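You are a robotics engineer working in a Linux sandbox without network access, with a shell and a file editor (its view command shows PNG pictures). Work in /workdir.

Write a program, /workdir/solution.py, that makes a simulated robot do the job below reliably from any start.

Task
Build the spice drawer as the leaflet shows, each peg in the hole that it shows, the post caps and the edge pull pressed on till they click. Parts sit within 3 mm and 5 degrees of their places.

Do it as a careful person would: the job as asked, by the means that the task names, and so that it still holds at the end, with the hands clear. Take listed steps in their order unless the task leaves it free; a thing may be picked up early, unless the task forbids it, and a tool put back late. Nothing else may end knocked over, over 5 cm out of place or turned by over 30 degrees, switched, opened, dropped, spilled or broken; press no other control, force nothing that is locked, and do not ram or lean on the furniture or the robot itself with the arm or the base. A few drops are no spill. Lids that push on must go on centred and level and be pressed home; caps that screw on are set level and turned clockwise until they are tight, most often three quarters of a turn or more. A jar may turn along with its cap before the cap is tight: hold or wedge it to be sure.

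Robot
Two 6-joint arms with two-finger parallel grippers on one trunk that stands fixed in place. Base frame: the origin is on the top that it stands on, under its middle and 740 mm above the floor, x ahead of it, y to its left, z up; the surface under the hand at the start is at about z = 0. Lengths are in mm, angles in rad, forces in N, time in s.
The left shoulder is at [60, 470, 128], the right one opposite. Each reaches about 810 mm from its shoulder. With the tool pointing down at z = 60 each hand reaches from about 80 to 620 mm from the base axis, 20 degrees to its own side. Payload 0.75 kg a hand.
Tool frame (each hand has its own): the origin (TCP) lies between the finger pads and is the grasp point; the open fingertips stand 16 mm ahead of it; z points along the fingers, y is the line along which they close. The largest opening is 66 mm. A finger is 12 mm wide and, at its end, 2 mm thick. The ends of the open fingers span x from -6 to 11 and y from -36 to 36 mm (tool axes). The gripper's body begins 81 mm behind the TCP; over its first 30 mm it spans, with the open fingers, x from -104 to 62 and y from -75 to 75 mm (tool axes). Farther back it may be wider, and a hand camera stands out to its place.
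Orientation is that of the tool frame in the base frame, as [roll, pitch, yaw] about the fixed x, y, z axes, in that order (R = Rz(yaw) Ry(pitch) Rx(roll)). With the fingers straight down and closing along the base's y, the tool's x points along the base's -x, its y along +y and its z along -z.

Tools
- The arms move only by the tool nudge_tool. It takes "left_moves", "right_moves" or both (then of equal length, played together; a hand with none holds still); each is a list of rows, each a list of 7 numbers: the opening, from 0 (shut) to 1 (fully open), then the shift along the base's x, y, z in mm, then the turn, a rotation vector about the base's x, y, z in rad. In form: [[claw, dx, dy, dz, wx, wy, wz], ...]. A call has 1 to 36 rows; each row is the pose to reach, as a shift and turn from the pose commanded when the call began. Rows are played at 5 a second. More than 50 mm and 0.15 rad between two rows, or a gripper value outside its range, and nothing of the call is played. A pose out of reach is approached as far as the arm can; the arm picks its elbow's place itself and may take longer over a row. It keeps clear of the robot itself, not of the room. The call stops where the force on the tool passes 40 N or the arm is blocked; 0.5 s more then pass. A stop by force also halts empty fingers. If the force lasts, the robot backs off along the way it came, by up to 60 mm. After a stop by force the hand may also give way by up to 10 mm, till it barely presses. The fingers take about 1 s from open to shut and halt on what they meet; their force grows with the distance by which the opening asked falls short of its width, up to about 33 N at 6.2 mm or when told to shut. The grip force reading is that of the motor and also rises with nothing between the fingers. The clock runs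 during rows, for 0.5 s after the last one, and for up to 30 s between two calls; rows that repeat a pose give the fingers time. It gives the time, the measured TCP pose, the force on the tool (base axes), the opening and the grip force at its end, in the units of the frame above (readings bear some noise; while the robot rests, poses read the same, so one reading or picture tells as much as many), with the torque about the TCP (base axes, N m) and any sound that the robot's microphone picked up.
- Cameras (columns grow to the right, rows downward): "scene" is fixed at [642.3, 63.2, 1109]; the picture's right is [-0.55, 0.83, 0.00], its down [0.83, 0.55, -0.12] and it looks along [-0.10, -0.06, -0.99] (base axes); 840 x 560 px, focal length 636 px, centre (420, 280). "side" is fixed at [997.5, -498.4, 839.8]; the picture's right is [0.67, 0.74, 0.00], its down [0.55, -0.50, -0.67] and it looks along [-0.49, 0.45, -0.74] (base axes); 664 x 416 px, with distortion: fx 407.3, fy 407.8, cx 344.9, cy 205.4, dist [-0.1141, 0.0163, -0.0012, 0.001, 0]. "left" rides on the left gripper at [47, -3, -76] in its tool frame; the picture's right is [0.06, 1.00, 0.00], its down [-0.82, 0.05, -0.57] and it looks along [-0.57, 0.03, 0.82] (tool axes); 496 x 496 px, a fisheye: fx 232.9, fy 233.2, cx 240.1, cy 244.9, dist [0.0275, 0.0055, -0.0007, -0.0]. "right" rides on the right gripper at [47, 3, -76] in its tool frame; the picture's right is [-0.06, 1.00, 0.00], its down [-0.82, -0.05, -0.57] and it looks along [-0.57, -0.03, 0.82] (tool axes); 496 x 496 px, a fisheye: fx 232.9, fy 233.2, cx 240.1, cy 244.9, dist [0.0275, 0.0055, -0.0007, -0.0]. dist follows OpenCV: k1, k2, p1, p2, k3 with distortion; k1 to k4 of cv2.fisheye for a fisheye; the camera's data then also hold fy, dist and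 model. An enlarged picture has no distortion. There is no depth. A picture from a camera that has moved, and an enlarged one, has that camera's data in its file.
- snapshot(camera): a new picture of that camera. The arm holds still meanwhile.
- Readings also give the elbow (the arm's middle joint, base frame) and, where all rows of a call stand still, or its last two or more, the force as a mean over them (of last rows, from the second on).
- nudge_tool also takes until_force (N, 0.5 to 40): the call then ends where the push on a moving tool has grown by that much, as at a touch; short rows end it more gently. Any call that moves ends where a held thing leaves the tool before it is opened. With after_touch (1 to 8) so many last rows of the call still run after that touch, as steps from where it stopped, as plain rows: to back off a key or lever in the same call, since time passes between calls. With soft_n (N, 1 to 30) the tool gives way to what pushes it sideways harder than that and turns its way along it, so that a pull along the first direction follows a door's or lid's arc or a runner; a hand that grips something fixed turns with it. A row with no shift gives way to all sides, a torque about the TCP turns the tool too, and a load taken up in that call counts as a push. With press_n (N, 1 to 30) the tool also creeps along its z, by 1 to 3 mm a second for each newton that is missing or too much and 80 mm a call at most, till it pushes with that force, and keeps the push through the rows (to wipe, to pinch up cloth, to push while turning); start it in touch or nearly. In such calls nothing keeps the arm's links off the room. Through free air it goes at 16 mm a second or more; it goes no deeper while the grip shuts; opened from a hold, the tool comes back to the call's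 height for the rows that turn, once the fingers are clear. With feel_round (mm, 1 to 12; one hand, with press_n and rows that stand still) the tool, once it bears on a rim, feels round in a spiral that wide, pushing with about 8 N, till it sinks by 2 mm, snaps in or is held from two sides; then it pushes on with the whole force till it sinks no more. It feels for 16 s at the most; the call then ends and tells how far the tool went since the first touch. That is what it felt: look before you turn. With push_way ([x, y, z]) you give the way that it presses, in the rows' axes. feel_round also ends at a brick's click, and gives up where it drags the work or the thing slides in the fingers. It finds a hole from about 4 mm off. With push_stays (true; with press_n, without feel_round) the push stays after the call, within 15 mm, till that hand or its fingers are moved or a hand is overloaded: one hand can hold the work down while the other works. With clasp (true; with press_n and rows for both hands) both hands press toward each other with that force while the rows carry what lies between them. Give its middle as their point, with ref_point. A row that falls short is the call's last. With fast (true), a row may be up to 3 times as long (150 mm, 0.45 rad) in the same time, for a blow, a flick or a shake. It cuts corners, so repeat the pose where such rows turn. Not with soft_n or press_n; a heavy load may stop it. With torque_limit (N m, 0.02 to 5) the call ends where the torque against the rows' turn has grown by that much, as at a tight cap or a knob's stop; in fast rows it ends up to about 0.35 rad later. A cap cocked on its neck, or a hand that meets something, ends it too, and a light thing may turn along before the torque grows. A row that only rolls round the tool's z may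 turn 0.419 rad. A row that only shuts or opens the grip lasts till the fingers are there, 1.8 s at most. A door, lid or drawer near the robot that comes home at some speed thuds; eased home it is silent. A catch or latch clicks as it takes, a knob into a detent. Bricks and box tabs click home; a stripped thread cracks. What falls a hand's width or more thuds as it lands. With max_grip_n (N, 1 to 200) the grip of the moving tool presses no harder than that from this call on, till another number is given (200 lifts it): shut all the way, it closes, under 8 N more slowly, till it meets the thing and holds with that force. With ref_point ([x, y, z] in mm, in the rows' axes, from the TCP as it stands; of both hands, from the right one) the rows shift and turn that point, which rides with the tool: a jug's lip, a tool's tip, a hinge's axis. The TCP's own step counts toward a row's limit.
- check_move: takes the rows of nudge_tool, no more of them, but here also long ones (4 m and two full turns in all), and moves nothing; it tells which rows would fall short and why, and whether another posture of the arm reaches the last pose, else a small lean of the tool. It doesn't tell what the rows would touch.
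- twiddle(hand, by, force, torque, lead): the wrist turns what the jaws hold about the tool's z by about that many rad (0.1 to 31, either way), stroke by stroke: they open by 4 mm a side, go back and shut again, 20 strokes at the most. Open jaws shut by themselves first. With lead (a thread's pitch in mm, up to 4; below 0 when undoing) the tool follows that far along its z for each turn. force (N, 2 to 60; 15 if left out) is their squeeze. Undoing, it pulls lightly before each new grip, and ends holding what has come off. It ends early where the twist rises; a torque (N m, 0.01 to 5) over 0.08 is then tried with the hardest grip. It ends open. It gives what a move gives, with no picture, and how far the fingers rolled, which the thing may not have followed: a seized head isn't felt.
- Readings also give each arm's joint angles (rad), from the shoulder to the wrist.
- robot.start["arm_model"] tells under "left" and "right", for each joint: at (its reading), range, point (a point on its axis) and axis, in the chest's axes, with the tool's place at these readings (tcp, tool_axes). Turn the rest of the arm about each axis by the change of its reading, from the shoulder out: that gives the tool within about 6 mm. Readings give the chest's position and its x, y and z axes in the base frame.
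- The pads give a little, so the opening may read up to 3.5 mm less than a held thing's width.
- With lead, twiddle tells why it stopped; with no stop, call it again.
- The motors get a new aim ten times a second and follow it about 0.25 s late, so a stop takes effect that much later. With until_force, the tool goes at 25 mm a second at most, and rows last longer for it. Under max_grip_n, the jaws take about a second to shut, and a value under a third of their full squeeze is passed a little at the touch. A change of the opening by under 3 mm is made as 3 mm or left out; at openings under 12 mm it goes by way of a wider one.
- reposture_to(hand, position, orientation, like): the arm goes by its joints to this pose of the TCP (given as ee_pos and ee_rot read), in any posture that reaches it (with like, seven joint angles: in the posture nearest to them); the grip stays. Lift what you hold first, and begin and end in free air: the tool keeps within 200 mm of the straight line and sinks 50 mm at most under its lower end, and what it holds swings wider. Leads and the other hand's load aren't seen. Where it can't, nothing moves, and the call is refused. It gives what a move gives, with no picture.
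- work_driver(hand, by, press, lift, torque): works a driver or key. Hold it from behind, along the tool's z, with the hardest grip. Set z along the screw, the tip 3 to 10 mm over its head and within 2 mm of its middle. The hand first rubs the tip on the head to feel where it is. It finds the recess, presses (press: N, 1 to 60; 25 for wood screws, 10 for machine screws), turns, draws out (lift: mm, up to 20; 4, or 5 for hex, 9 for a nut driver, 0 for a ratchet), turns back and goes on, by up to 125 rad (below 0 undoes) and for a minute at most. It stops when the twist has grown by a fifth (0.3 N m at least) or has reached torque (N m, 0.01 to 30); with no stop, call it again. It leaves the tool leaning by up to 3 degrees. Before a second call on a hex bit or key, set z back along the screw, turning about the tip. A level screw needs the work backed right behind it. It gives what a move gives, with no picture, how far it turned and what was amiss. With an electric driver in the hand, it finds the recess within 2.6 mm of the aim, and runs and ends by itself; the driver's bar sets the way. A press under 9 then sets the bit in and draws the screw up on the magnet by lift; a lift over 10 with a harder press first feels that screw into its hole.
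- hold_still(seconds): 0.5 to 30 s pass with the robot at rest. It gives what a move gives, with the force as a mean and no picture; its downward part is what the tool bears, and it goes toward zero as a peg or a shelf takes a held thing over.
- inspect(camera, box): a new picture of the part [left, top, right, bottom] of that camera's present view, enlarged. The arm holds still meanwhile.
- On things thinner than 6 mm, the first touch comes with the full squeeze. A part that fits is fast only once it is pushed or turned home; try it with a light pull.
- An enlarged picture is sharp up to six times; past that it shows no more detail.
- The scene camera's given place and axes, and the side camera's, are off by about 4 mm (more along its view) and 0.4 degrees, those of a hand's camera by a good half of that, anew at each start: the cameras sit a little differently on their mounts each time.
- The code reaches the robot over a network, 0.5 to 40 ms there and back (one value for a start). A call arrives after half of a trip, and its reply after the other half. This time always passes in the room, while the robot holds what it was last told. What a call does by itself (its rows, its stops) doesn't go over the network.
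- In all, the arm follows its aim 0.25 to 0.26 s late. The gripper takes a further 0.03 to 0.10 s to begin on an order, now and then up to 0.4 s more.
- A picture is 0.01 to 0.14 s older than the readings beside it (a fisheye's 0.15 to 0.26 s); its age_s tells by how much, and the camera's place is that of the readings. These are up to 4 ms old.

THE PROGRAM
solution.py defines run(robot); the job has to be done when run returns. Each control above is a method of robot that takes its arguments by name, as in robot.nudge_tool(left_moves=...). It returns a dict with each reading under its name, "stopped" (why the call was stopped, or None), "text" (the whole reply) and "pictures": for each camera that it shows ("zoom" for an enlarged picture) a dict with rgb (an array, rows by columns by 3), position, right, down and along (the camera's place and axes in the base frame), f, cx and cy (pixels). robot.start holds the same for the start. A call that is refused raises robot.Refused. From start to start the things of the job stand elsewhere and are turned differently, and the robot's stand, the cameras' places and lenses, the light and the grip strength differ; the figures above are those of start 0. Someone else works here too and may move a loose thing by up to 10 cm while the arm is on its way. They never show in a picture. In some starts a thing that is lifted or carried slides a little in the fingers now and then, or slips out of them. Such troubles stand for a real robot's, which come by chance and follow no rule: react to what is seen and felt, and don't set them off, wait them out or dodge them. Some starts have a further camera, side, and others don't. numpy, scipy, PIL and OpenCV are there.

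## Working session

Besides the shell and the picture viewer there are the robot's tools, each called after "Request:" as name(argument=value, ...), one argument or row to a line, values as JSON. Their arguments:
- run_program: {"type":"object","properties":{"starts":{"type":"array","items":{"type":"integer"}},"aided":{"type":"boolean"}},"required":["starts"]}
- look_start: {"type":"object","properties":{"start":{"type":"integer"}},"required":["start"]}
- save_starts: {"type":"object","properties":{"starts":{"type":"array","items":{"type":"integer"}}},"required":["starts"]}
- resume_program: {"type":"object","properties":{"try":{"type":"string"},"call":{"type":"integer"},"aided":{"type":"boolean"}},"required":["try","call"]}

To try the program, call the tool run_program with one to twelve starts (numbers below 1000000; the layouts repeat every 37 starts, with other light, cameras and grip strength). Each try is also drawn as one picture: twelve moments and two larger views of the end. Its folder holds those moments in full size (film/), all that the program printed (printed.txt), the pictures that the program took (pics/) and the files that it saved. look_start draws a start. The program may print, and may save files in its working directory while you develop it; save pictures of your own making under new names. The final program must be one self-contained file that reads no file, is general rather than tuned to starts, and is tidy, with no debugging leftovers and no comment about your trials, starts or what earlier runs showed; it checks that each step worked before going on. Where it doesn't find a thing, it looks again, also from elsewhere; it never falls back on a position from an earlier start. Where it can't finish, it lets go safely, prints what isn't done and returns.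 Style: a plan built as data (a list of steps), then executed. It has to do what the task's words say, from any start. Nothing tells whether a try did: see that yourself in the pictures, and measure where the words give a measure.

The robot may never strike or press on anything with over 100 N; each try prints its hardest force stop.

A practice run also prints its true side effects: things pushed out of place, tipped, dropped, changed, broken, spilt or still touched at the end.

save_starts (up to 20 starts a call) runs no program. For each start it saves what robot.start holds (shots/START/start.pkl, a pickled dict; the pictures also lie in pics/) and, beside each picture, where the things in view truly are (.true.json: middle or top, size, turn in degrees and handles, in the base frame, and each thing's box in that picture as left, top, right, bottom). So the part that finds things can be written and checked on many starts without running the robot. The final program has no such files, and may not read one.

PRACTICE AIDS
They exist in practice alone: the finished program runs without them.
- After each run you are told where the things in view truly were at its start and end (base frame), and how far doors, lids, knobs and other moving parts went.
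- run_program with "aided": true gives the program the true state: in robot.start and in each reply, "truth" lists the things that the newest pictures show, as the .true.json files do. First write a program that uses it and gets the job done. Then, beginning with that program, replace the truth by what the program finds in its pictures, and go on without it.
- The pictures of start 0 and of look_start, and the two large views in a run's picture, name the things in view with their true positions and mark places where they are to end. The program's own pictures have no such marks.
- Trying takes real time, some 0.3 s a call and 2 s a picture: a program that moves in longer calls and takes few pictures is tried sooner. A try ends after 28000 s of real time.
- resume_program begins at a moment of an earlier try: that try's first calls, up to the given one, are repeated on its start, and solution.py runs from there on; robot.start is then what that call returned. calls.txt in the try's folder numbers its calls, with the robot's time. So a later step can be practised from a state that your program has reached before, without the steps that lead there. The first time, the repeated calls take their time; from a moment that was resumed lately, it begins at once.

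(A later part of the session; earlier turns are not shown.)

Request:
run_program(
  starts=[59],
)

```text
start 59: the program ran to its end; ended at 25 s after 27 calls; force stops 0; side effects: none; picture: runs/039_start59/film.png
truly, at the start (base frame, mm): drawer bottom middle [452.0, -69.0, 11.0], turned 91.0 degrees; corner post middle [360.0, 144.0, 52.0], turned 90.0 degrees; corner post middle [360.0, 198.0, 52.0], turned 90.0 degrees; corner post middle [360.0, 252.0, 52.0], turned 90.0 degrees; corner post middle [360.0, 306.0, 52.0], turned 90.0 degrees; jar peg middle [385.0, 376.0, 34.0], turned -98.0 degrees; jar peg middle [430.0, 198.0, 41.0], turned 90.0 degrees; jar peg middle [430.0, 252.0, 41.0], turned 90.0 degrees; jar peg middle [288.0, 399.0, 34.0], turned 14.0 degrees; short divider middle [575.0, -460.0, 36.0], turned 90.0 degrees; short divider middle [575.0, -310.0, 36.0], turned 90.0 degrees; long divider middle [522.0, -385.0, 36.0], turned 90.0 degrees; plain side panel middle [475.0, -385.0, 44.0], turned 90.0 degrees; ribbed side panel middle [427.0, -385.0, 44.0], turned 90.0 degrees; back panel middle [377.0, -385.0, 44.0], turned 90.0 degrees; oak front panel middle [197.0, -428.0, 35.0], turned -73.0 degrees
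truly, at the end (base frame, mm): drawer bottom middle [452.0, -69.0, 11.0], turned 91.0 degrees; corner post middle [360.0, 144.0, 52.0], turned 90.0 degrees; corner post middle [360.0, 198.0, 52.0], turned 90.0 degrees; corner post middle [360.0, 252.0, 52.0], turned 90.0 degrees; corner post middle [360.0, 306.0, 52.0], turned 90.0 degrees; jar peg middle [385.0, 376.0, 34.0], turned -98.0 degrees; jar peg middle [430.0, 198.0, 41.0], turned 90.0 degrees; jar peg middle [430.0, 252.0, 41.0], turned 90.0 degrees; jar peg middle [288.0, 399.0, 34.0], turned 14.0 degrees; short divider middle [575.0, -460.0, 36.0], turned 90.0 degrees; short divider middle [575.0, -310.0, 36.0], turned 90.0 degrees; long divider middle [522.0, -385.0, 36.0], turned 90.0 degrees; plain side panel middle [475.0, -385.0, 44.0], turned 90.0 degrees; ribbed side panel middle [427.0, -385.0, 44.0], turned 90.0 degrees; back panel middle [377.0, -385.0, 44.0], turned 90.0 degrees; oak front panel middle [197.0, -428.0, 35.0], turned -73.0 degrees
```

```bash
cd /workdir; cat runs/039_start59/log.txt | cut -c1-700
```

```text
   miss l [-0.6 -1.3  6.8] [ 11.  -3. -21. -19.  13.  10.]
   miss r [-0.  -1.4 10.9] [-31.   4. -40.  31.  26. -24.]
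['stopped', 'text', 'time', 'left_ee_pos', 'left_ee_rot', 'left_wrist_force', 'left_torque', 'left_width', 'left_grasp_force', 'left_joint angles', 'left_elbow', 'right_ee_pos', 'right_ee_rot', 'right_wrist_force', 'right_torque', 'right_width', 'right_grasp_force', 'right_joint angles', 'right_elbow', 'chest position', 'chest axes', 'pictures', 'arm_model', "left joints allow a turn about the tool's z of", "right joints allow a turn about the tool's z of"]
175 171 [-1.2  0.1  2.2  0.1  0.8 -0.5] (['every row is in reach'], {'stopped': None, 'every row is in reach': ''})
140 171 [-1.3  0.   2.3  0.1  0.7 -0.6] (['every row is in reach'], {'stopped': None, 'every row is in reach': ''})
100 171 [-1.5  0.   2.3  0.1  0.8 -0.7] (['every row is in reach'], {'stopped': None, 'every row is in reach': ''})
60 200 [-1.6 -0.1  2.4  0.1  0.7 -0.9] (['every row is in reach'], {'stopped': None, 'every row is in reach': ''})
140 100 [-1.4  0.2  2.   0.1  0.8 -0.6] (['every row is in reach'], {'stopped': None, 'every row is in reach': ''})
100 300 [-1.4 -0.4  2.7  0.1  0.7 -0.7] (['every row is in reach'], {'stopped': None, 'every row is in reach': ''})
175 350 [-0.8 -0.5  2.8  0.   0.7 -0. ] (['every row is in reach'], {'stopped': None, 'every row is in reach': ''})
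200 470 [ 0.1 -0.5  2.8 -0.1  0.8  1. ] (["left hand would fall short: row 2 (row 2: the arm would meet the robot's body; short by 48.0 mm and 0.0 rad; no clear posture reaches the last pose from here; it does with the tool turned by [0.017, 0.524, -0.035] rad about the base axes)"], {'stopped': None})
170 470 [ 0.1 -0.7  2.9 -0.1  0.9  1. ] (["left hand would fall short: row 2 (row 2: the arm would meet the robot's body; short by 81.0 mm and 0.0 rad; no clear posture reaches the last pose from here)"], {'stopped': None})
60 330 [-1.7 -0.5  2.8  0.1  0.8 -1. ] (["left hand would fall short: row 2 (row 2: the arm would meet the robot's body; short by 45.0 mm and 0.0 rad; no clear posture reaches the last pose from here; it does with the tool turned by [0.384, 0.367, 0.0] rad about the base axes)"], {'stopped': None})
[ 204.3 -444.8   64.2] [ 0.9 -0.3  2.7 -0.6  1.3  2.5] (["right hand would fall short: row 2 (row 2: the arm would meet the robot's body; short by 25.0 mm and 0.0 rad; no clear posture reaches the last pose from here; it does with the tool turned by [-0.07, 0.192, -0.157] rad about the base axes)"], {'stopped': None})
[ 214.3 -444.8   64.2] [ 0.9 -0.3  2.7 -0.6  1.2  2.4] (["right hand would fall short: row 2 (row 2: the arm would meet the robot's body; short by 6.0 mm and 0.0 rad; no clear posture reaches the last pose from here; it does with the tool turned by [-0.07, 0.192, -0.157] rad about the base axes)"], {'stopped': None})
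[ 224.3 -444.8   64.2] [ 0.8 -0.3  2.6 -0.6  1.2  2.4] (['every row is in reach'], {'stopped': None, 'every row is in reach': ''})
[ 234.3 -444.8   64.2] [ 0.8 -0.3  2.6 -0.6  1.2  2.4] (['every row is in reach'], {'stopped': None, 'every row is in reach': ''})
[ 254.3 -444.8   64.2] [ 0.7 -0.2  2.6 -0.7  1.2  2.4] (['every row is in reach'], {'stopped': None, 'every row is in reach': ''})
[ 284.3 -444.8   64.2] [ 0.7 -0.1  2.5 -0.7  1.1  2.3] (['every row is in reach'], {'stopped': None, 'every row is in reach': ''})
100 [-0.9 -1.3 99.4] None ["right joints allow a turn about the tool's z of: [0.698, -5.236]"]
70 [-0.8 -0.9 70. ] None ["right joints allow a turn about the tool's z of: [0.698, -5.236]"]
50 [-0.7  0.1 48.7] None ["right joints allow a turn about the tool's z of: [0.698, -5.411]"]
40 [-1.7 -0.5 38.3] None ["right joints allow a turn about the tool's z of: [0.698, -5.411]"]
```

```bash
cd /workdir && wc -l src/*.py && cat bd.sh && cat src/geo.py src/cam.py
```

```text
   251 src/arm.py
    98 src/cam.py
   173 src/carry.py
   249 src/cell.py
    75 src/devhooks.py
   125 src/find.py
   223 src/fit.py
   161 src/geo.py
   114 src/kinds.py
   117 src/main.py
   151 src/plan.py
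   210 src/shapes.py
   223 src/survey.py
   401 src/work.py
  2571 total
#!/bin/bash
# dev build: bd.sh RUNFILE [RESUME_PKL] [LAST]
cd /workdir; { cat src/{geo,cam,shapes,fit,find,kinds,plan,arm,cell,survey,carry,work,main,devhooks}.py; echo "RESUME='$2'; LAST=${3:-99}"; cat exp/$1.py; } > solution.py; python3 -m py_compile solution.py
import itertools
from dataclasses import dataclass

import cv2
import numpy as np
from scipy.spatial.transform import Rotation

# ---------------------------------------------------------------- poses (4 x 4 matrices; most helpers also take stacks)

UP = np.array([0.0, 0.0, 1.0])
DEG = np.pi / 180
SAME = np.eye(4)


def norm(v):
    return np.linalg.norm(v, axis=-1)


def unit(v):
    return np.asarray(v, float) / max(norm(v), 1e-9)


def ramp(value, low, high):
    return np.clip((value - low) / (high - low), 0, 1)


def turn(vector):
    return cv2.Rodrigues(np.asarray(vector, float))[0]


def turn_vector(R):
    return Rotation.from_matrix(R).as_rotvec()


def pose(p=(0, 0, 0), R=np.eye(3)):
    T = np.zeros(np.broadcast_shapes(np.shape(p)[:-1], np.shape(R)[:-2]) + (4, 4))
    T[..., :3, :3], T[..., :3, 3], T[..., 3, 3] = R, p, 1
    return T


def about(axis, angle):
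    i, j = (axis + 1) % 3, (axis + 2) % 3
    T = np.tile(SAME, np.shape(angle) + (1, 1))
    T[..., i, i] = T[..., j, j] = np.cos(angle)
    T[..., j, i], T[..., i, j] = np.sin(angle), -np.sin(angle)
    return T


def rot_x(angle):
    return about(0, angle)


def rot_y(angle):
    return about(1, angle)


def rot_z(angle):
    return about(2, angle)


def at(x, y, z=0.0, degrees=0.0):
    return pose((x, y, z)) @ rot_z(degrees * DEG)


def inv(T):
    R = np.swapaxes(T[..., :3, :3], -1, -2)
    return pose(-(R @ T[..., :3, 3:])[..., 0], R)


def squared_up(T):
    u, _, vt = np.linalg.svd(T[:3, :3])
    return pose(T[:3, 3], u @ vt)


def apply(T, points):
    return np.asarray(points, float) @ T[:3, :3].T + T[:3, 3]


def shifted(T, d):
    return pose(T[..., :3, 3] + d, T[..., :3, :3])


def turned_about(T, point, vector):
    return pose(point) @ pose(R=turn(vector)) @ pose(-np.asarray(point)) @ T


def small_pose(d):
    return pose(d[:3], turn(d[3:]))


def as_vector(T):
    return np.r_[T[:3, 3], turn_vector(T[:3, :3])]


def yaw_of(T):
    return np.arctan2(T[1, 0], T[0, 0])


def gap(A, B):
    """Distance and angle between two poses."""
    return norm(A[:3, 3] - B[:3, 3]), norm(turn_vector(A[:3, :3].T @ B[:3, :3]))


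def blend(A, B, s):
    w = turn_vector(B[:3, :3] @ A[:3, :3].T)
    return pose(A[:3, 3] + s * (B[:3, 3] - A[:3, 3]), turn(s * w) @ A[:3, :3])


def tool_pose(point, heading, pitch):
    """The tool at a point, leaning from straight down by pitch so that it points along heading."""
    return pose(point) @ rot_z(heading) @ rot_y(np.pi - np.asarray(pitch))


# ---------------------------------------------------------------- arm kinematics

SIDE = {"left": 1, "right": -1}
SHOULDER = {hand: np.array([60.0, 470.0 * side, 128.0]) for hand, side in SIDE.items()}
UPPER_ARM, FOREARM, HAND_LENGTH, ELBOW_SET = np.hypot(300, 59.55), 300.0, 199.7, np.arctan2(59.55, 300)
JOINT_LOW = np.array([-3.0, -1.75, 0.25, -3.0, 0.05, -3.0])
JOINT_HIGH = np.array([3.0, 1.2, 3.05, 3.0, 2.15, 3.0])


def arm_frames(shoulder, q):
    """The frames of the six joints; the last is that of the tool."""
    waist = pose(shoulder) @ rot_z(q[..., 0])
    upper = waist @ rot_y(q[..., 1] + ELBOW_SET)
    elbow = upper @ at(0, 0, UPPER_ARM) @ rot_y(q[..., 2] - ELBOW_SET)
    fore = elbow @ at(0, 0, FOREARM) @ rot_z(q[..., 3])
    wrist = fore @ rot_y(q[..., 4])
    return waist, upper, elbow, fore, wrist, wrist @ at(0, 0, HAND_LENGTH) @ rot_z(q[..., 5])


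def forward(shoulder, q):
    return arm_frames(shoulder, q)[-1]


def joints(shoulder, T):
    """Joint angles for a tool pose, with the wrist bent downward; a pose too far away gives the straight arm."""
    d = T[..., :3, 3] - HAND_LENGTH * T[..., :3, 2] - shoulder
    waist = np.arctan2(d[..., 1], d[..., 0])
    bend = np.arccos(np.clip((norm(d) ** 2 - UPPER_ARM ** 2 - FOREARM ** 2) / (2 * UPPER_ARM * FOREARM), -1, 1))
    upper = np.arctan2(norm(d[..., :2]), d[..., 2]) - np.arctan2(FOREARM * np.sin(bend), UPPER_ARM + FOREARM * np.cos(bend))
    W = rot_y(-upper - bend) @ rot_z(-waist) @ T
    return np.stack([waist, upper - ELBOW_SET, bend + ELBOW_SET, np.arctan2(W[..., 1, 2], W[..., 0, 2]),
                     np.arccos(np.clip(W[..., 2, 2], -1, 1)), np.arctan2(W[..., 2, 1], -W[..., 2, 0])], -1)


def awkwardness(q):
    """Grows as a posture nears the straight arm, the straight wrist or a joint's stop; infinite where it is of no use."""
    room = np.stack([q[..., 2] - 0.6, 2.95 - q[..., 2], 1.15 - q[..., 1], q[..., 1] + 1.5, q[..., 4] - 0.3, 2.07 - q[..., 4],
                     (2.4 - np.abs(q[..., 3])) / 3, 2.9 - np.abs(q[..., 5]), 1.9 - np.abs(q[..., 0])], -1)
    cost = (ramp(room, np.array([0.5, 0.3, 0.2, 0.3, 0.5, 0.2, 0.5, 0.3, 0.3]), 0) ** 2 * [4, 2, 1, 1, 2, 1, 2, 1, 1]).sum(-1)
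    return np.where(room.min(-1) > 0, cost, np.inf)


def jacobian(q):
    """Shift and turn of the tool, in base axes, for each joint."""
    frames = arm_frames(np.zeros(3), q)
    tip = frames[-1][:3, 3]
    axes = [F[:3, k] for F, k in zip(frames, (2, 1, 1, 2, 1, 2))]
    return np.array([np.r_[np.cross(a, tip - F[:3, 3]), a] for a, F in zip(axes, frames)]).T


# ---------------------------------------------------------------- pictures

class View:
    """One picture with its lens; T is the pose given for the named camera (x right, y down, z ahead)."""

    def __init__(self, camera, picture):
        self.camera = camera
        self.rgb = np.ascontiguousarray(picture["rgb"][..., :3])
        self.f, self.cx, self.cy = picture["f"], picture["cx"], picture["cy"]
        self.fy = picture.get("fy", self.f)
        self.fisheye = picture.get("model") == "fisheye"
        self.dist = np.asarray(picture["dist"], float) if "dist" in picture else None
        self.T = squared_up(pose(picture["position"], np.array([picture[k] for k in ("right", "down", "along")], float).T))
        self.height, self.width = self.rgb.shape[:2]
        self.cache = {}

    def project(self, X):
        """Pixel indices of points given in the camera's frame."""
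        X = np.asarray(X, float)
        if self.fisheye:
            r = np.maximum(np.hypot(X[..., 0], X[..., 1]), 1e-9)
            a = np.arctan2(r, X[..., 2])
            k = self.dist
            s = a * (1 + a ** 2 * (k[0] + a ** 2 * (k[1] + a ** 2 * (k[2] + a ** 2 * k[3])))) / r
            x, y = X[..., 0] * s, X[..., 1] * s
        else:
            z = np.maximum(X[..., 2], 1e-3)
            x, y = X[..., 0] / z, X[..., 1] / z
            if self.dist is not None:
                k1, k2, p1, p2, k3 = self.dist
                r2 = np.minimum(x * x + y * y, 2.0)
                s = 1 + r2 * (k1 + r2 * (k2 + r2 * k3))
                x, y = x * s + 2 * p1 * x * y + p2 * (r2 + 2 * x * x), y * s + p1 * (r2 + 2 * y * y) + 2 * p2 * x * y
        return np.stack([self.f * x + self.cx - 0.5, self.fy * y + self.cy - 0.5], -1)

    def rays(self, uv):
        """Directions, in the camera's frame, of pixel indices."""
        uv = np.asarray(uv, float)
        x, y = (uv[..., 0] + 0.5 - self.cx) / self.f, (uv[..., 1] + 0.5 - self.cy) / self.fy
        if not self.fisheye:
            return np.stack([x, y, np.ones_like(x)], -1)
        r = np.maximum(np.hypot(x, y), 1e-9)
        a, k = r.copy(), self.dist
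        for _ in range(6):
            a = r / (1 + a ** 2 * (k[0] + a ** 2 * (k[1] + a ** 2 * (k[2] + a ** 2 * k[3]))))
        return np.stack([x / r * np.sin(a), y / r * np.sin(a), np.cos(a)], -1)

    def inside(self, uv, margin=0):
        ok = ((uv[..., 0] >= margin) & (uv[..., 0] <= self.width - 1 - margin)
              & (uv[..., 1] >= margin) & (uv[..., 1] <= self.height - 1 - margin))
        if self.fisheye:
            ok &= np.hypot(uv[..., 0] - self.cx, uv[..., 1] - self.cy) < 1.04 * self.f - margin
        return ok

    def smooth(self, sigma):
        """The picture blurred, on a scale on which steps in dark and in light parts weigh alike."""
        if sigma not in self.cache:
            self.cache[sigma] = cv2.GaussianBlur(np.log(self.rgb.astype(np.float32) + 25), (0, 0), sigma)
        return self.cache[sigma]

    @property
    def tint(self):
        """Red and blue against green, and lightness, all as logarithms."""
        if "tint" not in self.cache:
            light = np.log(cv2.GaussianBlur(self.rgb, (0, 0), 0.8).astype(np.float32) + 4)
            self.cache["tint"] = np.stack([light[..., 0] - light[..., 1], light[..., 2] - light[..., 1], light[..., 1]], -1)
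        return self.cache["tint"]

    def on_level(self, camera, uv, z):
        """The point at height z that a pixel shows."""
        ray = camera[:3, :3] @ self.rays(uv)
        return camera[:3, 3] + ray * (z - camera[2, 3]) / min(ray[2], -1e-6)

    def box_round(self, camera, points, most=6.0):
        """The box to enlarge so as to see the points."""
        uv = self.project(apply(inv(camera), points))
        size = np.array([self.width, self.height], float)
        half = size / 2 * np.clip(1.15 * (np.ptp(uv, axis=0) / size).max(), 1 / most, 1)
        middle = np.clip((uv.min(0) + uv.max(0)) / 2, half, size - half)
        return np.r_[middle - half, middle + half]


def sample(image, uv):
    """Values of an image at pixel indices of any shape."""
    flat = np.asarray(uv, np.float32).reshape(-1, 2)
    count = len(flat)
    flat = np.vstack([flat, np.zeros((-count % 512 or (512 if count == 0 else 0), 2), np.float32)]).reshape(-1, 512, 2)
    out = cv2.remap(image, flat, None, cv2.INTER_LINEAR, borderMode=cv2.BORDER_REPLICATE)
    return out.reshape((-1,) + image.shape[2:])[:count].reshape(np.shape(uv)[:-1] + image.shape[2:])


def plan_view(view, camera, frame, xs, ys, z=0.0):
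    """The plane at height z of a frame as a map: rows follow xs, columns follow ys."""
    grid = np.stack(np.broadcast_arrays(xs[:, None], ys[None, :], z), -1)
    uv = view.project(apply(inv(camera) @ frame, grid))
    return sample(view.rgb, uv), view.inside(uv)
```

```bash
cd /workdir && cat src/shapes.py src/kinds.py
```

```text
# ---------------------------------------------------------------- shapes

def box(x0, x1, y0, y1, z0, z1):
    return [[min(x0, x1), min(y0, y1), min(z0, z1)], [max(x0, x1), max(y0, y1), max(z0, z1)]]


def square(half, z0, z1, x=0.0, y=0.0):
    return box(x - half, x + half, y - half, y + half, z0, z1)


def corners_of(b):
    return np.array([(x, y, z) for x in np.array(b)[:, 0] for y in np.array(b)[:, 1] for z in np.array(b)[:, 2]])


def around(point, size):
    return np.asarray(point) + corners_of(square(size, -size, size))


class Blocks:
    """Boxes in space, for clearance: their poses (in a stack of n, or stacks of such) and half sizes."""

    def __init__(self, T, half):
        self.T, self.half = T, half

    @classmethod
    def of(cls, boxes, margin=0.0):
        boxes = np.array(boxes, float).reshape(-1, 2, 3)
        return cls(pose(boxes.mean(1)), (boxes[:, 1] - boxes[:, 0]) / 2 + margin)

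    @classmethod
    def joined(cls, parts):
        return cls(np.concatenate([p.T for p in parts], -3), np.concatenate([p.half for p in parts]))

    def at(self, T, margin=0.0):
        return Blocks(T[..., None, :, :] @ self.T, self.half + margin)

    def clearance(self, fixed, most=10.0):
        """For each stack, the least distance to the fixed blocks (a lower bound, counted up to most)."""
        stacks = self.T.reshape((-1, len(self.half), 4, 4))
        least, back, radius = np.full(len(stacks), most), inv(fixed.T), norm(self.half)
        for first in range(0, len(stacks), 200):
            T = stacks[first:first + 200]
            centres = (T[..., :, 3].reshape(-1, 4) @ back[:, :3].reshape(-1, 4).T).reshape(len(T), len(radius), -1, 3)
            k, i, j = np.nonzero(norm(np.maximum(np.abs(centres) - fixed.half, 0)) < radius[:, None] + most)
            R, t, a, b = back[j, :3, :3] @ T[k, i, :3, :3], centres[k, i, j], fixed.half[j], self.half[i]
            A, one, two = np.abs(R), [1, 2, 0], [2, 0, 1]
            faces = np.maximum((np.abs(t) - a - (A * b[:, None]).sum(2)).max(1),
                               (np.abs((R * t[..., None]).sum(1)) - b - (A * a[..., None]).sum(1)).max(1))
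            edges = (np.abs(t[:, two, None] * R[:, one] - t[:, one, None] * R[:, two]) - a[:, one, None] * A[:, two]
                     - a[:, two, None] * A[:, one] - b[:, None, one] * A[..., two] - b[:, None, two] * A[..., one] - 1e-3)
            np.minimum.at(least, first + k, np.maximum(faces, (edges / np.sqrt(1 + 1e-9 - R ** 2)).max((1, 2))))
        return least.reshape(self.T.shape[:-3])


@dataclass
class Edges:
    """Points on edges: their directions and spacing, and how far from the sharp corner a rounded edge shows."""
    points: np.ndarray
    directions: np.ndarray
    spacing: np.ndarray
    inset: np.ndarray


class Shape:
    """A solid of boxes, each with its edges rounded by a radius, and of upright rods (radius, z0, z1),
    with round (x, y, z, r) and square (x, y, z, half) holes. Edges below floor are left out."""

    def __init__(self, boxes=(), rods=(), round_holes=(), square_holes=(), rounding=0.0, spacing=1.0, floor=-np.inf):
        self.boxes, self.rods = np.array(boxes, float).reshape(-1, 2, 3), list(rods)
        self.spacing, self.floor = spacing, floor
        lines = list(self._box_edges(np.broadcast_to(rounding, len(self.boxes))))
        for x, y, z, r in list(round_holes) + [(0, 0, z, r) for r, z0, z1 in rods for z in (z0, z1)]:
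            a = np.arange(0, 2 * np.pi, min(spacing / r, 0.4))
            lines.append((np.c_[x + r * np.cos(a), y + r * np.sin(a), z + 0 * a], np.c_[np.cos(a), np.sin(a), 0 * a], UP, 0.0))
        for (x, y, z, h), R in itertools.product(square_holes, rot_z(np.arange(4) * np.pi / 2)[:, :3, :3]):
            t = np.linspace(-0.8 * h, 0.8 * h, max(5, int(2 * h / spacing)))
            lines.append((np.c_[t, h + 0 * t, 0 * t] @ R.T + [x, y, z], -R[:, 1], UP, 0.0))
        rows = np.vstack([np.hstack([np.broadcast_to(column, line[0].shape) for column in line]) for line in lines])
        rows = rows[rows[:, 2] > floor].reshape(-1, 4, 3)
        self.points, self.faces, self.rounding = rows[:, 0], rows[:, 1:3], rows[:, 3]
        self.directions = np.cross(rows[:, 1], rows[:, 2])
        solids = np.array(list(self.boxes) + [square(r, z0, z1) for r, z0, z1 in rods])
        self.blocks, self.bounds = Blocks.of(solids), np.array([solids.min((0, 1)), solids.max((0, 1))])
        ring = np.exp(1j * np.arange(12) * np.pi / 6)
        self.hulls = [corners_of(b) for b in self.boxes]
        self.hulls += [np.array([(r * p.real, r * p.imag, z) for p in ring for z in (z0, z1)]) for r, z0, z1 in rods]
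        self.corners, self.middle = np.vstack(self.hulls), self.bounds.mean(0)
        self.weight = 7e-6 * np.prod(2 * self.blocks.half, 1).sum()

    def contains(self, P):
        inside = ((P[:, None] > self.boxes[:, 0]) & (P[:, None] < self.boxes[:, 1])).all(2).any(1)
        for r, z0, z1 in self.rods:
            inside |= (np.hypot(P[:, 0], P[:, 1]) < r) & (P[:, 2] > z0) & (P[:, 2] < z1)
        return inside

    def _box_edges(self, roundings):
        """For each edge of each box: its points that stand out, the normals of its two faces, and its radius."""
        E = np.eye(3)
        for (corners, radius), k, a, b in itertools.product(zip(self.boxes, roundings), range(3), (0, 1), (0, 1)):
            i, j = (k + 1) % 3, (k + 2) % 3
            count = max(1, int((corners[1, k] - corners[0, k]) / self.spacing))
            t = corners[0, k] + (np.arange(count) + 0.5) / count * (corners[1, k] - corners[0, k])
            P = t[:, None] * E[k] + corners[a, i] * E[i] + corners[b, j] * E[j]
            filled = sum(self.contains(P + 0.02 * (s * E[i] + u * E[j])).astype(int) for s in (-1, 1) for u in (-1, 1))
            yield P[filled == 1], (2 * a - 1) * E[i], (2 * b - 1) * E[j], radius

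    def edges(self, eye):
        """The edges, and the rods' outlines, as seen from eye."""
        facing = np.einsum("nkj,nj->nk", self.faces, eye - self.points)
        mix = np.where((facing > 0).all(1, keepdims=True), 1.0, np.abs(facing[:, ::-1]) + 1e-9)
        inset = self.rounding * np.einsum("nk,nkj->nj", mix / norm(mix)[:, None] - 1, self.faces)
        P, D = [self.points], [self.directions]
        for r, z0, z1 in self.rods:
            z = np.arange(max(z0, self.floor) + 0.5, z1, self.spacing)
            spread = np.arccos(min(1.0, r / max(np.hypot(eye[0], eye[1]), 1e-6)))
            for a in np.arctan2(eye[1], eye[0]) + np.array([-spread, spread]):
                P.append(np.c_[r * np.cos(a) + 0 * z, r * np.sin(a) + 0 * z, z])
                D.append(np.tile(UP, (len(z), 1)))
        P, D = np.vstack(P), np.vstack(D)
        return Edges(P, D, np.full(len(P), self.spacing), np.vstack([inset, np.zeros((len(P) - len(inset), 3))]))

    def hides(self, eye, P):
        """Which points the shape hides from eye; a box with the eye inside it hides nothing."""
        d = P - eye
        d[np.abs(d) < 1e-9] = 1e-9
        hidden = np.zeros(len(P), bool)

        def crosses(boxes, d):
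            a, b = (boxes[None, :, 0] + 0.03 - eye) / d[:, None], (boxes[None, :, 1] - 0.03 - eye) / d[:, None]
            return (np.maximum(np.minimum(a, b).max(2), 0) < np.minimum(np.maximum(a, b).min(2), 1)).any(1)

        near = crosses(self.bounds[None], d)
        d = d[near]
        if len(d):
            hit = crosses(self.boxes[((eye < self.boxes[:, 0]) | (eye > self.boxes[:, 1])).any(1)], d)
            for r, z0, z1 in self.rods:
                a, b = (d[:, :2] ** 2).sum(1), d[:, :2] @ eye[:2]
                root = np.sqrt(np.maximum(b * b - a * (eye[:2] @ eye[:2] - (r - 0.05) ** 2), 0))
                s, u = (z0 + 0.03 - eye[2]) / d[:, 2], (z1 - 0.03 - eye[2]) / d[:, 2]
                hit |= np.maximum((-b - root) / a, np.maximum(np.minimum(s, u), 0)) < np.minimum((-b + root) / a, np.minimum(np.maximum(s, u), 1))
            hidden[near] = hit
        return hidden


class Group:
    """Shapes that move as one, each at its pose in the group's frame."""

    def __init__(self, members):
        self.members = [(shape, T, inv(T)) for shape, T in members]
        self.hulls = [apply(T, hull) for shape, T in members for hull in shape.hulls]
        self.corners = np.vstack(self.hulls)
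        self.middle = (self.corners.min(0) + self.corners.max(0)) / 2

    def edges(self, eye):
        parts = [(T, shape.edges(apply(back, eye))) for shape, T, back in self.members]
        columns = zip(*[(apply(T, e.points), e.directions @ T[:3, :3].T, e.spacing, e.inset @ T[:3, :3].T) for T, e in parts])
        return Edges(*map(np.concatenate, columns))

    def hides(self, eye, P):
        return np.any([shape.hides(apply(back, eye), apply(back, P)) for shape, _, back in self.members], 0)


class Lines:
    """Straight edges that hide nothing."""

    def __init__(self, segments):
        self.points = np.vstack([np.linspace(a, b, int(norm(np.subtract(b, a)) / 0.5)) for a, b in segments])
        self.directions = np.vstack([np.tile(unit(np.subtract(b, a)), (int(norm(np.subtract(b, a)) / 0.5), 1)) for a, b in segments])

    def edges(self, eye):
        return Edges(self.points, self.directions, np.full(len(self.points), 0.5), 0 * self.points)

    def hides(self, eye, P):
        return np.zeros(len(P), bool)


def panel(length, height, ribs=()):
    return Shape([box(-length / 2, length / 2, -3, 3, 0, height)] + rib_pairs(ribs, 3))


def rib_pairs(places, face):
    return [box(x + d - 2, x + d + 2, face, face + 5, 0.5, RIB_HEIGHT) for x in places for d in (-5.5, 5.5)]


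RIB_HEIGHT, POST_HEIGHT, NOTCH_HEIGHT = 52.0, 80.0, 67.5
BOARD_TOP, TRAY_TOP, RACK_TOP = 22.0, 19.0, 9.0
SOCKETS = [(x, y) for x in (-108, 108) for y in (-128, 128)]
HOLES = [(x, y) for x in (-66, -22, 22, 66) for y in (30, 64, 98)]
TRAY_ROW = (-81, -27, 27, 81)
RACK_SLOTS = [(-150, 8.7)] + [(x, 3.6) for x in (-100, -50, 0, 50, 100)]

BOTTOM = Shape([box(-120, 120, -140, 140, -14.8, 0)], round_holes=[(x, y, 0, 4.75) for x, y in HOLES],
               square_holes=[(x, y, 0, 6.3) for x, y in SOCKETS])
TRAY = Shape([box(-135, 135, -110, 110, -14, 0)], round_holes=[(-30, y, 0, 4.75) for y in TRAY_ROW],
             square_holes=[(-100, y, 0, 6.3) for y in TRAY_ROW])
RACK = Shape([box(-175, 125, -110, 110, -9, 0)] + [box(x + s * half, x + s * (half + 8), y - 19.6, y + 19.6, 0, 19.6)
                                                    for x, half in RACK_SLOTS for y in (-75, 75) for s in (-1, 1)])
LEAFLET = Shape([box(-3, 0, -210, 210, 0, 300)], spacing=2.0)
PEG = Shape(rods=[(8.9, 0, 53.3), (7.35, 53.3, 55), (4.45, -11.2, 0)], spacing=0.5)
POST = Shape([box(-5, 11, -11, 5, 0, 80), box(-11, -5, -11, -3.5, 0, 80), box(-11, -3.5, 3.5, 11, 0, 80), box(3.5, 11, 5, 11, 0, 80),
              square(5.7, -13.7, 0)], spacing=0.5)
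CAP = Shape([square(14.25, 0.03, 4), square(14.25, -8.1, -0.03)], rounding=(1.0, 0.4), spacing=0.5)
PULL = Shape([box(x0, x1, -40, 40, z0, z1) for x0, x1, z0, z1 in [(-11.2, 11.17, 0.03, 2.6), (11.23, 29.4, 0.03, 2.6), (-11.2, -8.5, -9.8, -0.03),
                                                                  (8.5, 11.2, -9.8, -0.03), (27, 29.4, -6, -0.03)]], rounding=0.5, spacing=0.5)
FRONT = Shape([box(-116.5, 116.5, -8, 8, 0, NOTCH_HEIGHT), box(-116.5, -41, -8, 8, NOTCH_HEIGHT, 70), box(41, 116.5, -8, 8, NOTCH_HEIGHT, 70),
               box(-122.5, 122.5, -3, 3, 0, 65)] + rib_pairs([0], 8))
BACK, RIBBED, PLAIN = panel(245, 70, [0]), panel(205, 70, [-35, 35]), panel(205, 70)
LONG, SHORT = panel(204, 54, [-37.5, 32.5]), panel(121, 54)


# ---------------------------------------------------------------- the hand and the ways to hold each kind of part

FINGER_SLICES = (0, 5, 11, 19, 32, 55, 97)
HAND_BODY = [box(-20, 33, -75, 75, -112, -81), box(36, 64, -18, 18, -100, -74), box(-104, -60, -25, 25, -145, -85),
             box(-30, 35, -40, 40, -225, -112)]
LINKS = [Shape(boxes, spacing=1e3) for boxes in ([square(22, 0, 300), box(-30, 80, -52, 52, 270, 330)],
                                                 [box(-25, 25, -50, 50, -25, 55), box(-20, 20, -27, 27, 55, 200)], [box(-25, 25, -40, 40, -110, 22)])]
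HAND_CAMERA = np.array([47.0, 0.0, -76.0])
PAD = np.array([(x, 0, z) for x in (-5, -2.5, 0, 2.5, 5) for z in np.arange(-5, 16, 2.5)])
PAD_MIDDLE = at(0, 0, 6)
OPEN_FINGERS = Lines([line for s in (-1, 1) for line in [((8, s * 36.6, 15), (14.7, s * 46.2, -14)), ((-4.4, s * 34.3, 14), (-11.8, s * 34.3, -30)),
                                                         ((-3, s * 34.1, 16), (5, s * 32.5, 16))]])


def finger_boxes(opening, closing=None):
    """The two tapering fingers in the tool's frame; with closing, all the room that they sweep as they shut to that width."""
    inner = (opening if closing is None else closing) / 2
    return [box(-6 - 0.145 * far, 6 + 0.3 * far, s * inner, s * (opening / 2 + min(2.5 + 0.33 * far, 26)), 16 - far, 16 - near)
            for s in (-1, 1) for near, far in zip(FINGER_SLICES, FINGER_SLICES[1:])]


def hand_blocks(opening, closing=None, margin=4.0):
    return Blocks.joined([Blocks.of(finger_boxes(opening, closing)), Blocks.of(HAND_BODY, margin)])


def link_poses(shoulder, q):
    _, upper, elbow, fore, _, _ = arm_frames(shoulder, q)
    return upper @ rot_y(-ELBOW_SET), elbow, fore


def link_blocks(shoulder, q):
    return Blocks.joined([shape.blocks.at(T) for shape, T in zip(LINKS, link_poses(shoulder, q))])


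@dataclass
class Faces:
    """Two opposite faces to grip: the middle plane (x and z of frame), its outline, and where on it the pads may lie."""
    frame: np.ndarray
    width: float
    outline: tuple
    xs: tuple
    zs: tuple
    least_cover: float = 0.55
    cost: float = 0.0


class Kind:
    """A kind of thing: its shape and colour, the turns that leave it the same, its grips, the noses that go in first,
    and the ways it can rest on a top."""

    def __init__(self, name, shape, colour=None, faces=(), turns=1, lever=40.0, noses=((0, 0, -15),), rests=(SAME,), margin=0.0):
        self.name, self.shape, self.colour, self.faces, self.lever, self.margin = name, shape, colour, faces, lever, margin
        self.rests = [shifted(R, -UP * apply(R, shape.corners)[:, 2].min()) for R in rests]
        self.long = np.ptp(shape.corners, axis=0).max() > 100
        self.turns, self.noses = rot_z(np.arange(turns) * 2 * np.pi / turns), np.array(noses, float)
        self._grips = None

    def blindness(self):
        """A cost for each grip with which the hand's camera can't see past the fingers to any of the noses."""
        back = inv(self.grips[0])
        rays = self.noses @ back[:, :3, :3].transpose(0, 2, 1) + back[:, None, :3, 3] - HAND_CAMERA
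        angle = np.arctan2(-rays[..., 0], rays[..., 2]) / DEG
        return 2 * (ramp(angle, 15, 27) + ramp(angle, -12, -24)).min(1)

    @property
    def grips(self):
        """Tool poses in the part's frame, with the width of each grip and a cost for its weakness."""
        if self._grips is None:
            self._grips = [np.concatenate(column) for column in zip(*map(self._grips_on, self.faces))]
        return self._grips

    def _grips_on(self, faces):
        x, z, angle, roll = (a.ravel() for a in np.meshgrid(faces.xs, faces.zs, np.arange(-180, 180, 7.5) * DEG, (0, np.pi)))
        G = pose(np.c_[x, 0 * x, z]) @ rot_y(angle) @ rot_z(roll) @ inv(PAD_MIDDLE)
        P = G[:, None, :3, 3] + PAD @ G[:, :3, :3].transpose(0, 2, 1)
        x0, x1, z0, z1 = faces.outline
        cover = ((P[..., 0] > x0) & (P[..., 0] < x1) & (P[..., 2] > z0) & (P[..., 2] < z1)).mean(1)
        G, cover = faces.frame @ G[cover >= faces.least_cover], cover[cover >= faces.least_cover]
        hand = hand_blocks(faces.width + 20, faces.width + 1.6)
        hand.half = hand.half + [2, 0, 0]
        free = hand.at(G).clearance(self.shape.blocks, 1.0) > 0
        off_centre = norm((G @ PAD_MIDDLE)[:, :3, 3] - self.shape.middle)
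        return G[free], np.full(free.sum(), faces.width), (faces.cost + 2 * (1 - cover) ** 2 + (off_centre / self.lever) ** 2)[free]


def panel_kind(name, shape, colour, turns=1, thickness=6.0, more=()):
    length, height = shape.boxes[0, 1, [0, 2]]
    xs = np.arange(-12 * ((length - 14) // 12), length - 13, 12)
    return Kind(name, shape, colour, [Faces(SAME, thickness, (-length, length, 0, height), xs, (height - 20, height - 13, height - 7, 12)), *more],
                turns, lever=60.0, noses=[(-length, 0, 0), (length, 0, 0)], rests=(SAME, LYING, inv(LYING)))


QUARTER, LYING, UPSIDE_DOWN = rot_z(np.pi / 2), rot_x(np.pi / 2), rot_x(np.pi)
PEG_KIND = Kind("peg", PEG, "green", [Faces(SAME, 18, (-9, 9, 0, 55), [0], range(10, 51, 8), 0.7),
                                      Faces(SAME, 18, (-9, 9, 0, 55), (-5, 5), (26, 42), 0.55, 1.5)], turns=24, rests=(SAME, LYING))
POST_KIND = Kind("post", POST, "grey", [Faces(F, 22, (-11, 11, 0, 80), *where) for F in (SAME, QUARTER)
                                        for where in [([0], range(12, 73, 10), 0.8), ((-4, 4), (42, 62), 0.6, 1.5)]],
                 lever=50.0, rests=LYING @ rot_z(np.arange(4) * np.pi / 2))
CAP_KIND = Kind("cap", CAP, "black", [Faces(SAME, 28.5, (-14, 14, -8, 4), np.arange(-16, 17, 2), (2, 4, 6), 0.25)], turns=4, lever=25.0,
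                noses=[(0, 0, -25)], rests=(SAME, UPSIDE_DOWN, LYING))
PULL_KIND = Kind("edge pull", PULL, "brass", [Faces(at(9.1, 0) @ QUARTER, 40.6, (-40, 40, -6, 2.6), range(-32, 33, 8), (0, 2, 4), 0.25)],
                 noses=[(0, -40, -15), (0, 40, -15)], rests=(SAME, UPSIDE_DOWN))
FRONT_KIND = panel_kind("oak front panel", FRONT, "oak", thickness=16.0,
                        more=[Faces(at(0, 10.5) @ QUARTER, 15, (-2.5, 2.5, 0, RIB_HEIGHT), (8.5, 9.5), (27, 35, 43), 0.1)])
BACK_KIND = panel_kind("back panel", BACK, "grey")
RIBBED_KIND = panel_kind("ribbed side panel", RIBBED, "grey")
PLAIN_KIND = panel_kind("plain side panel", PLAIN, "grey", turns=2)
LONG_KIND = panel_kind("long divider", LONG, "yellow")
SHORT_KIND = panel_kind("short divider", SHORT, "yellow", turns=2)
RIBBED_KINDS = (FRONT_KIND, BACK_KIND, RIBBED_KIND, LONG_KIND)
BOTTOM_KIND, TRAY_KIND, RACK_KIND = Kind("drawer bottom", BOTTOM), Kind("tray", TRAY), Kind("rack", RACK)
LEAFLET_KIND = Kind("leaflet", LEAFLET, "grey", margin=8.0)
```

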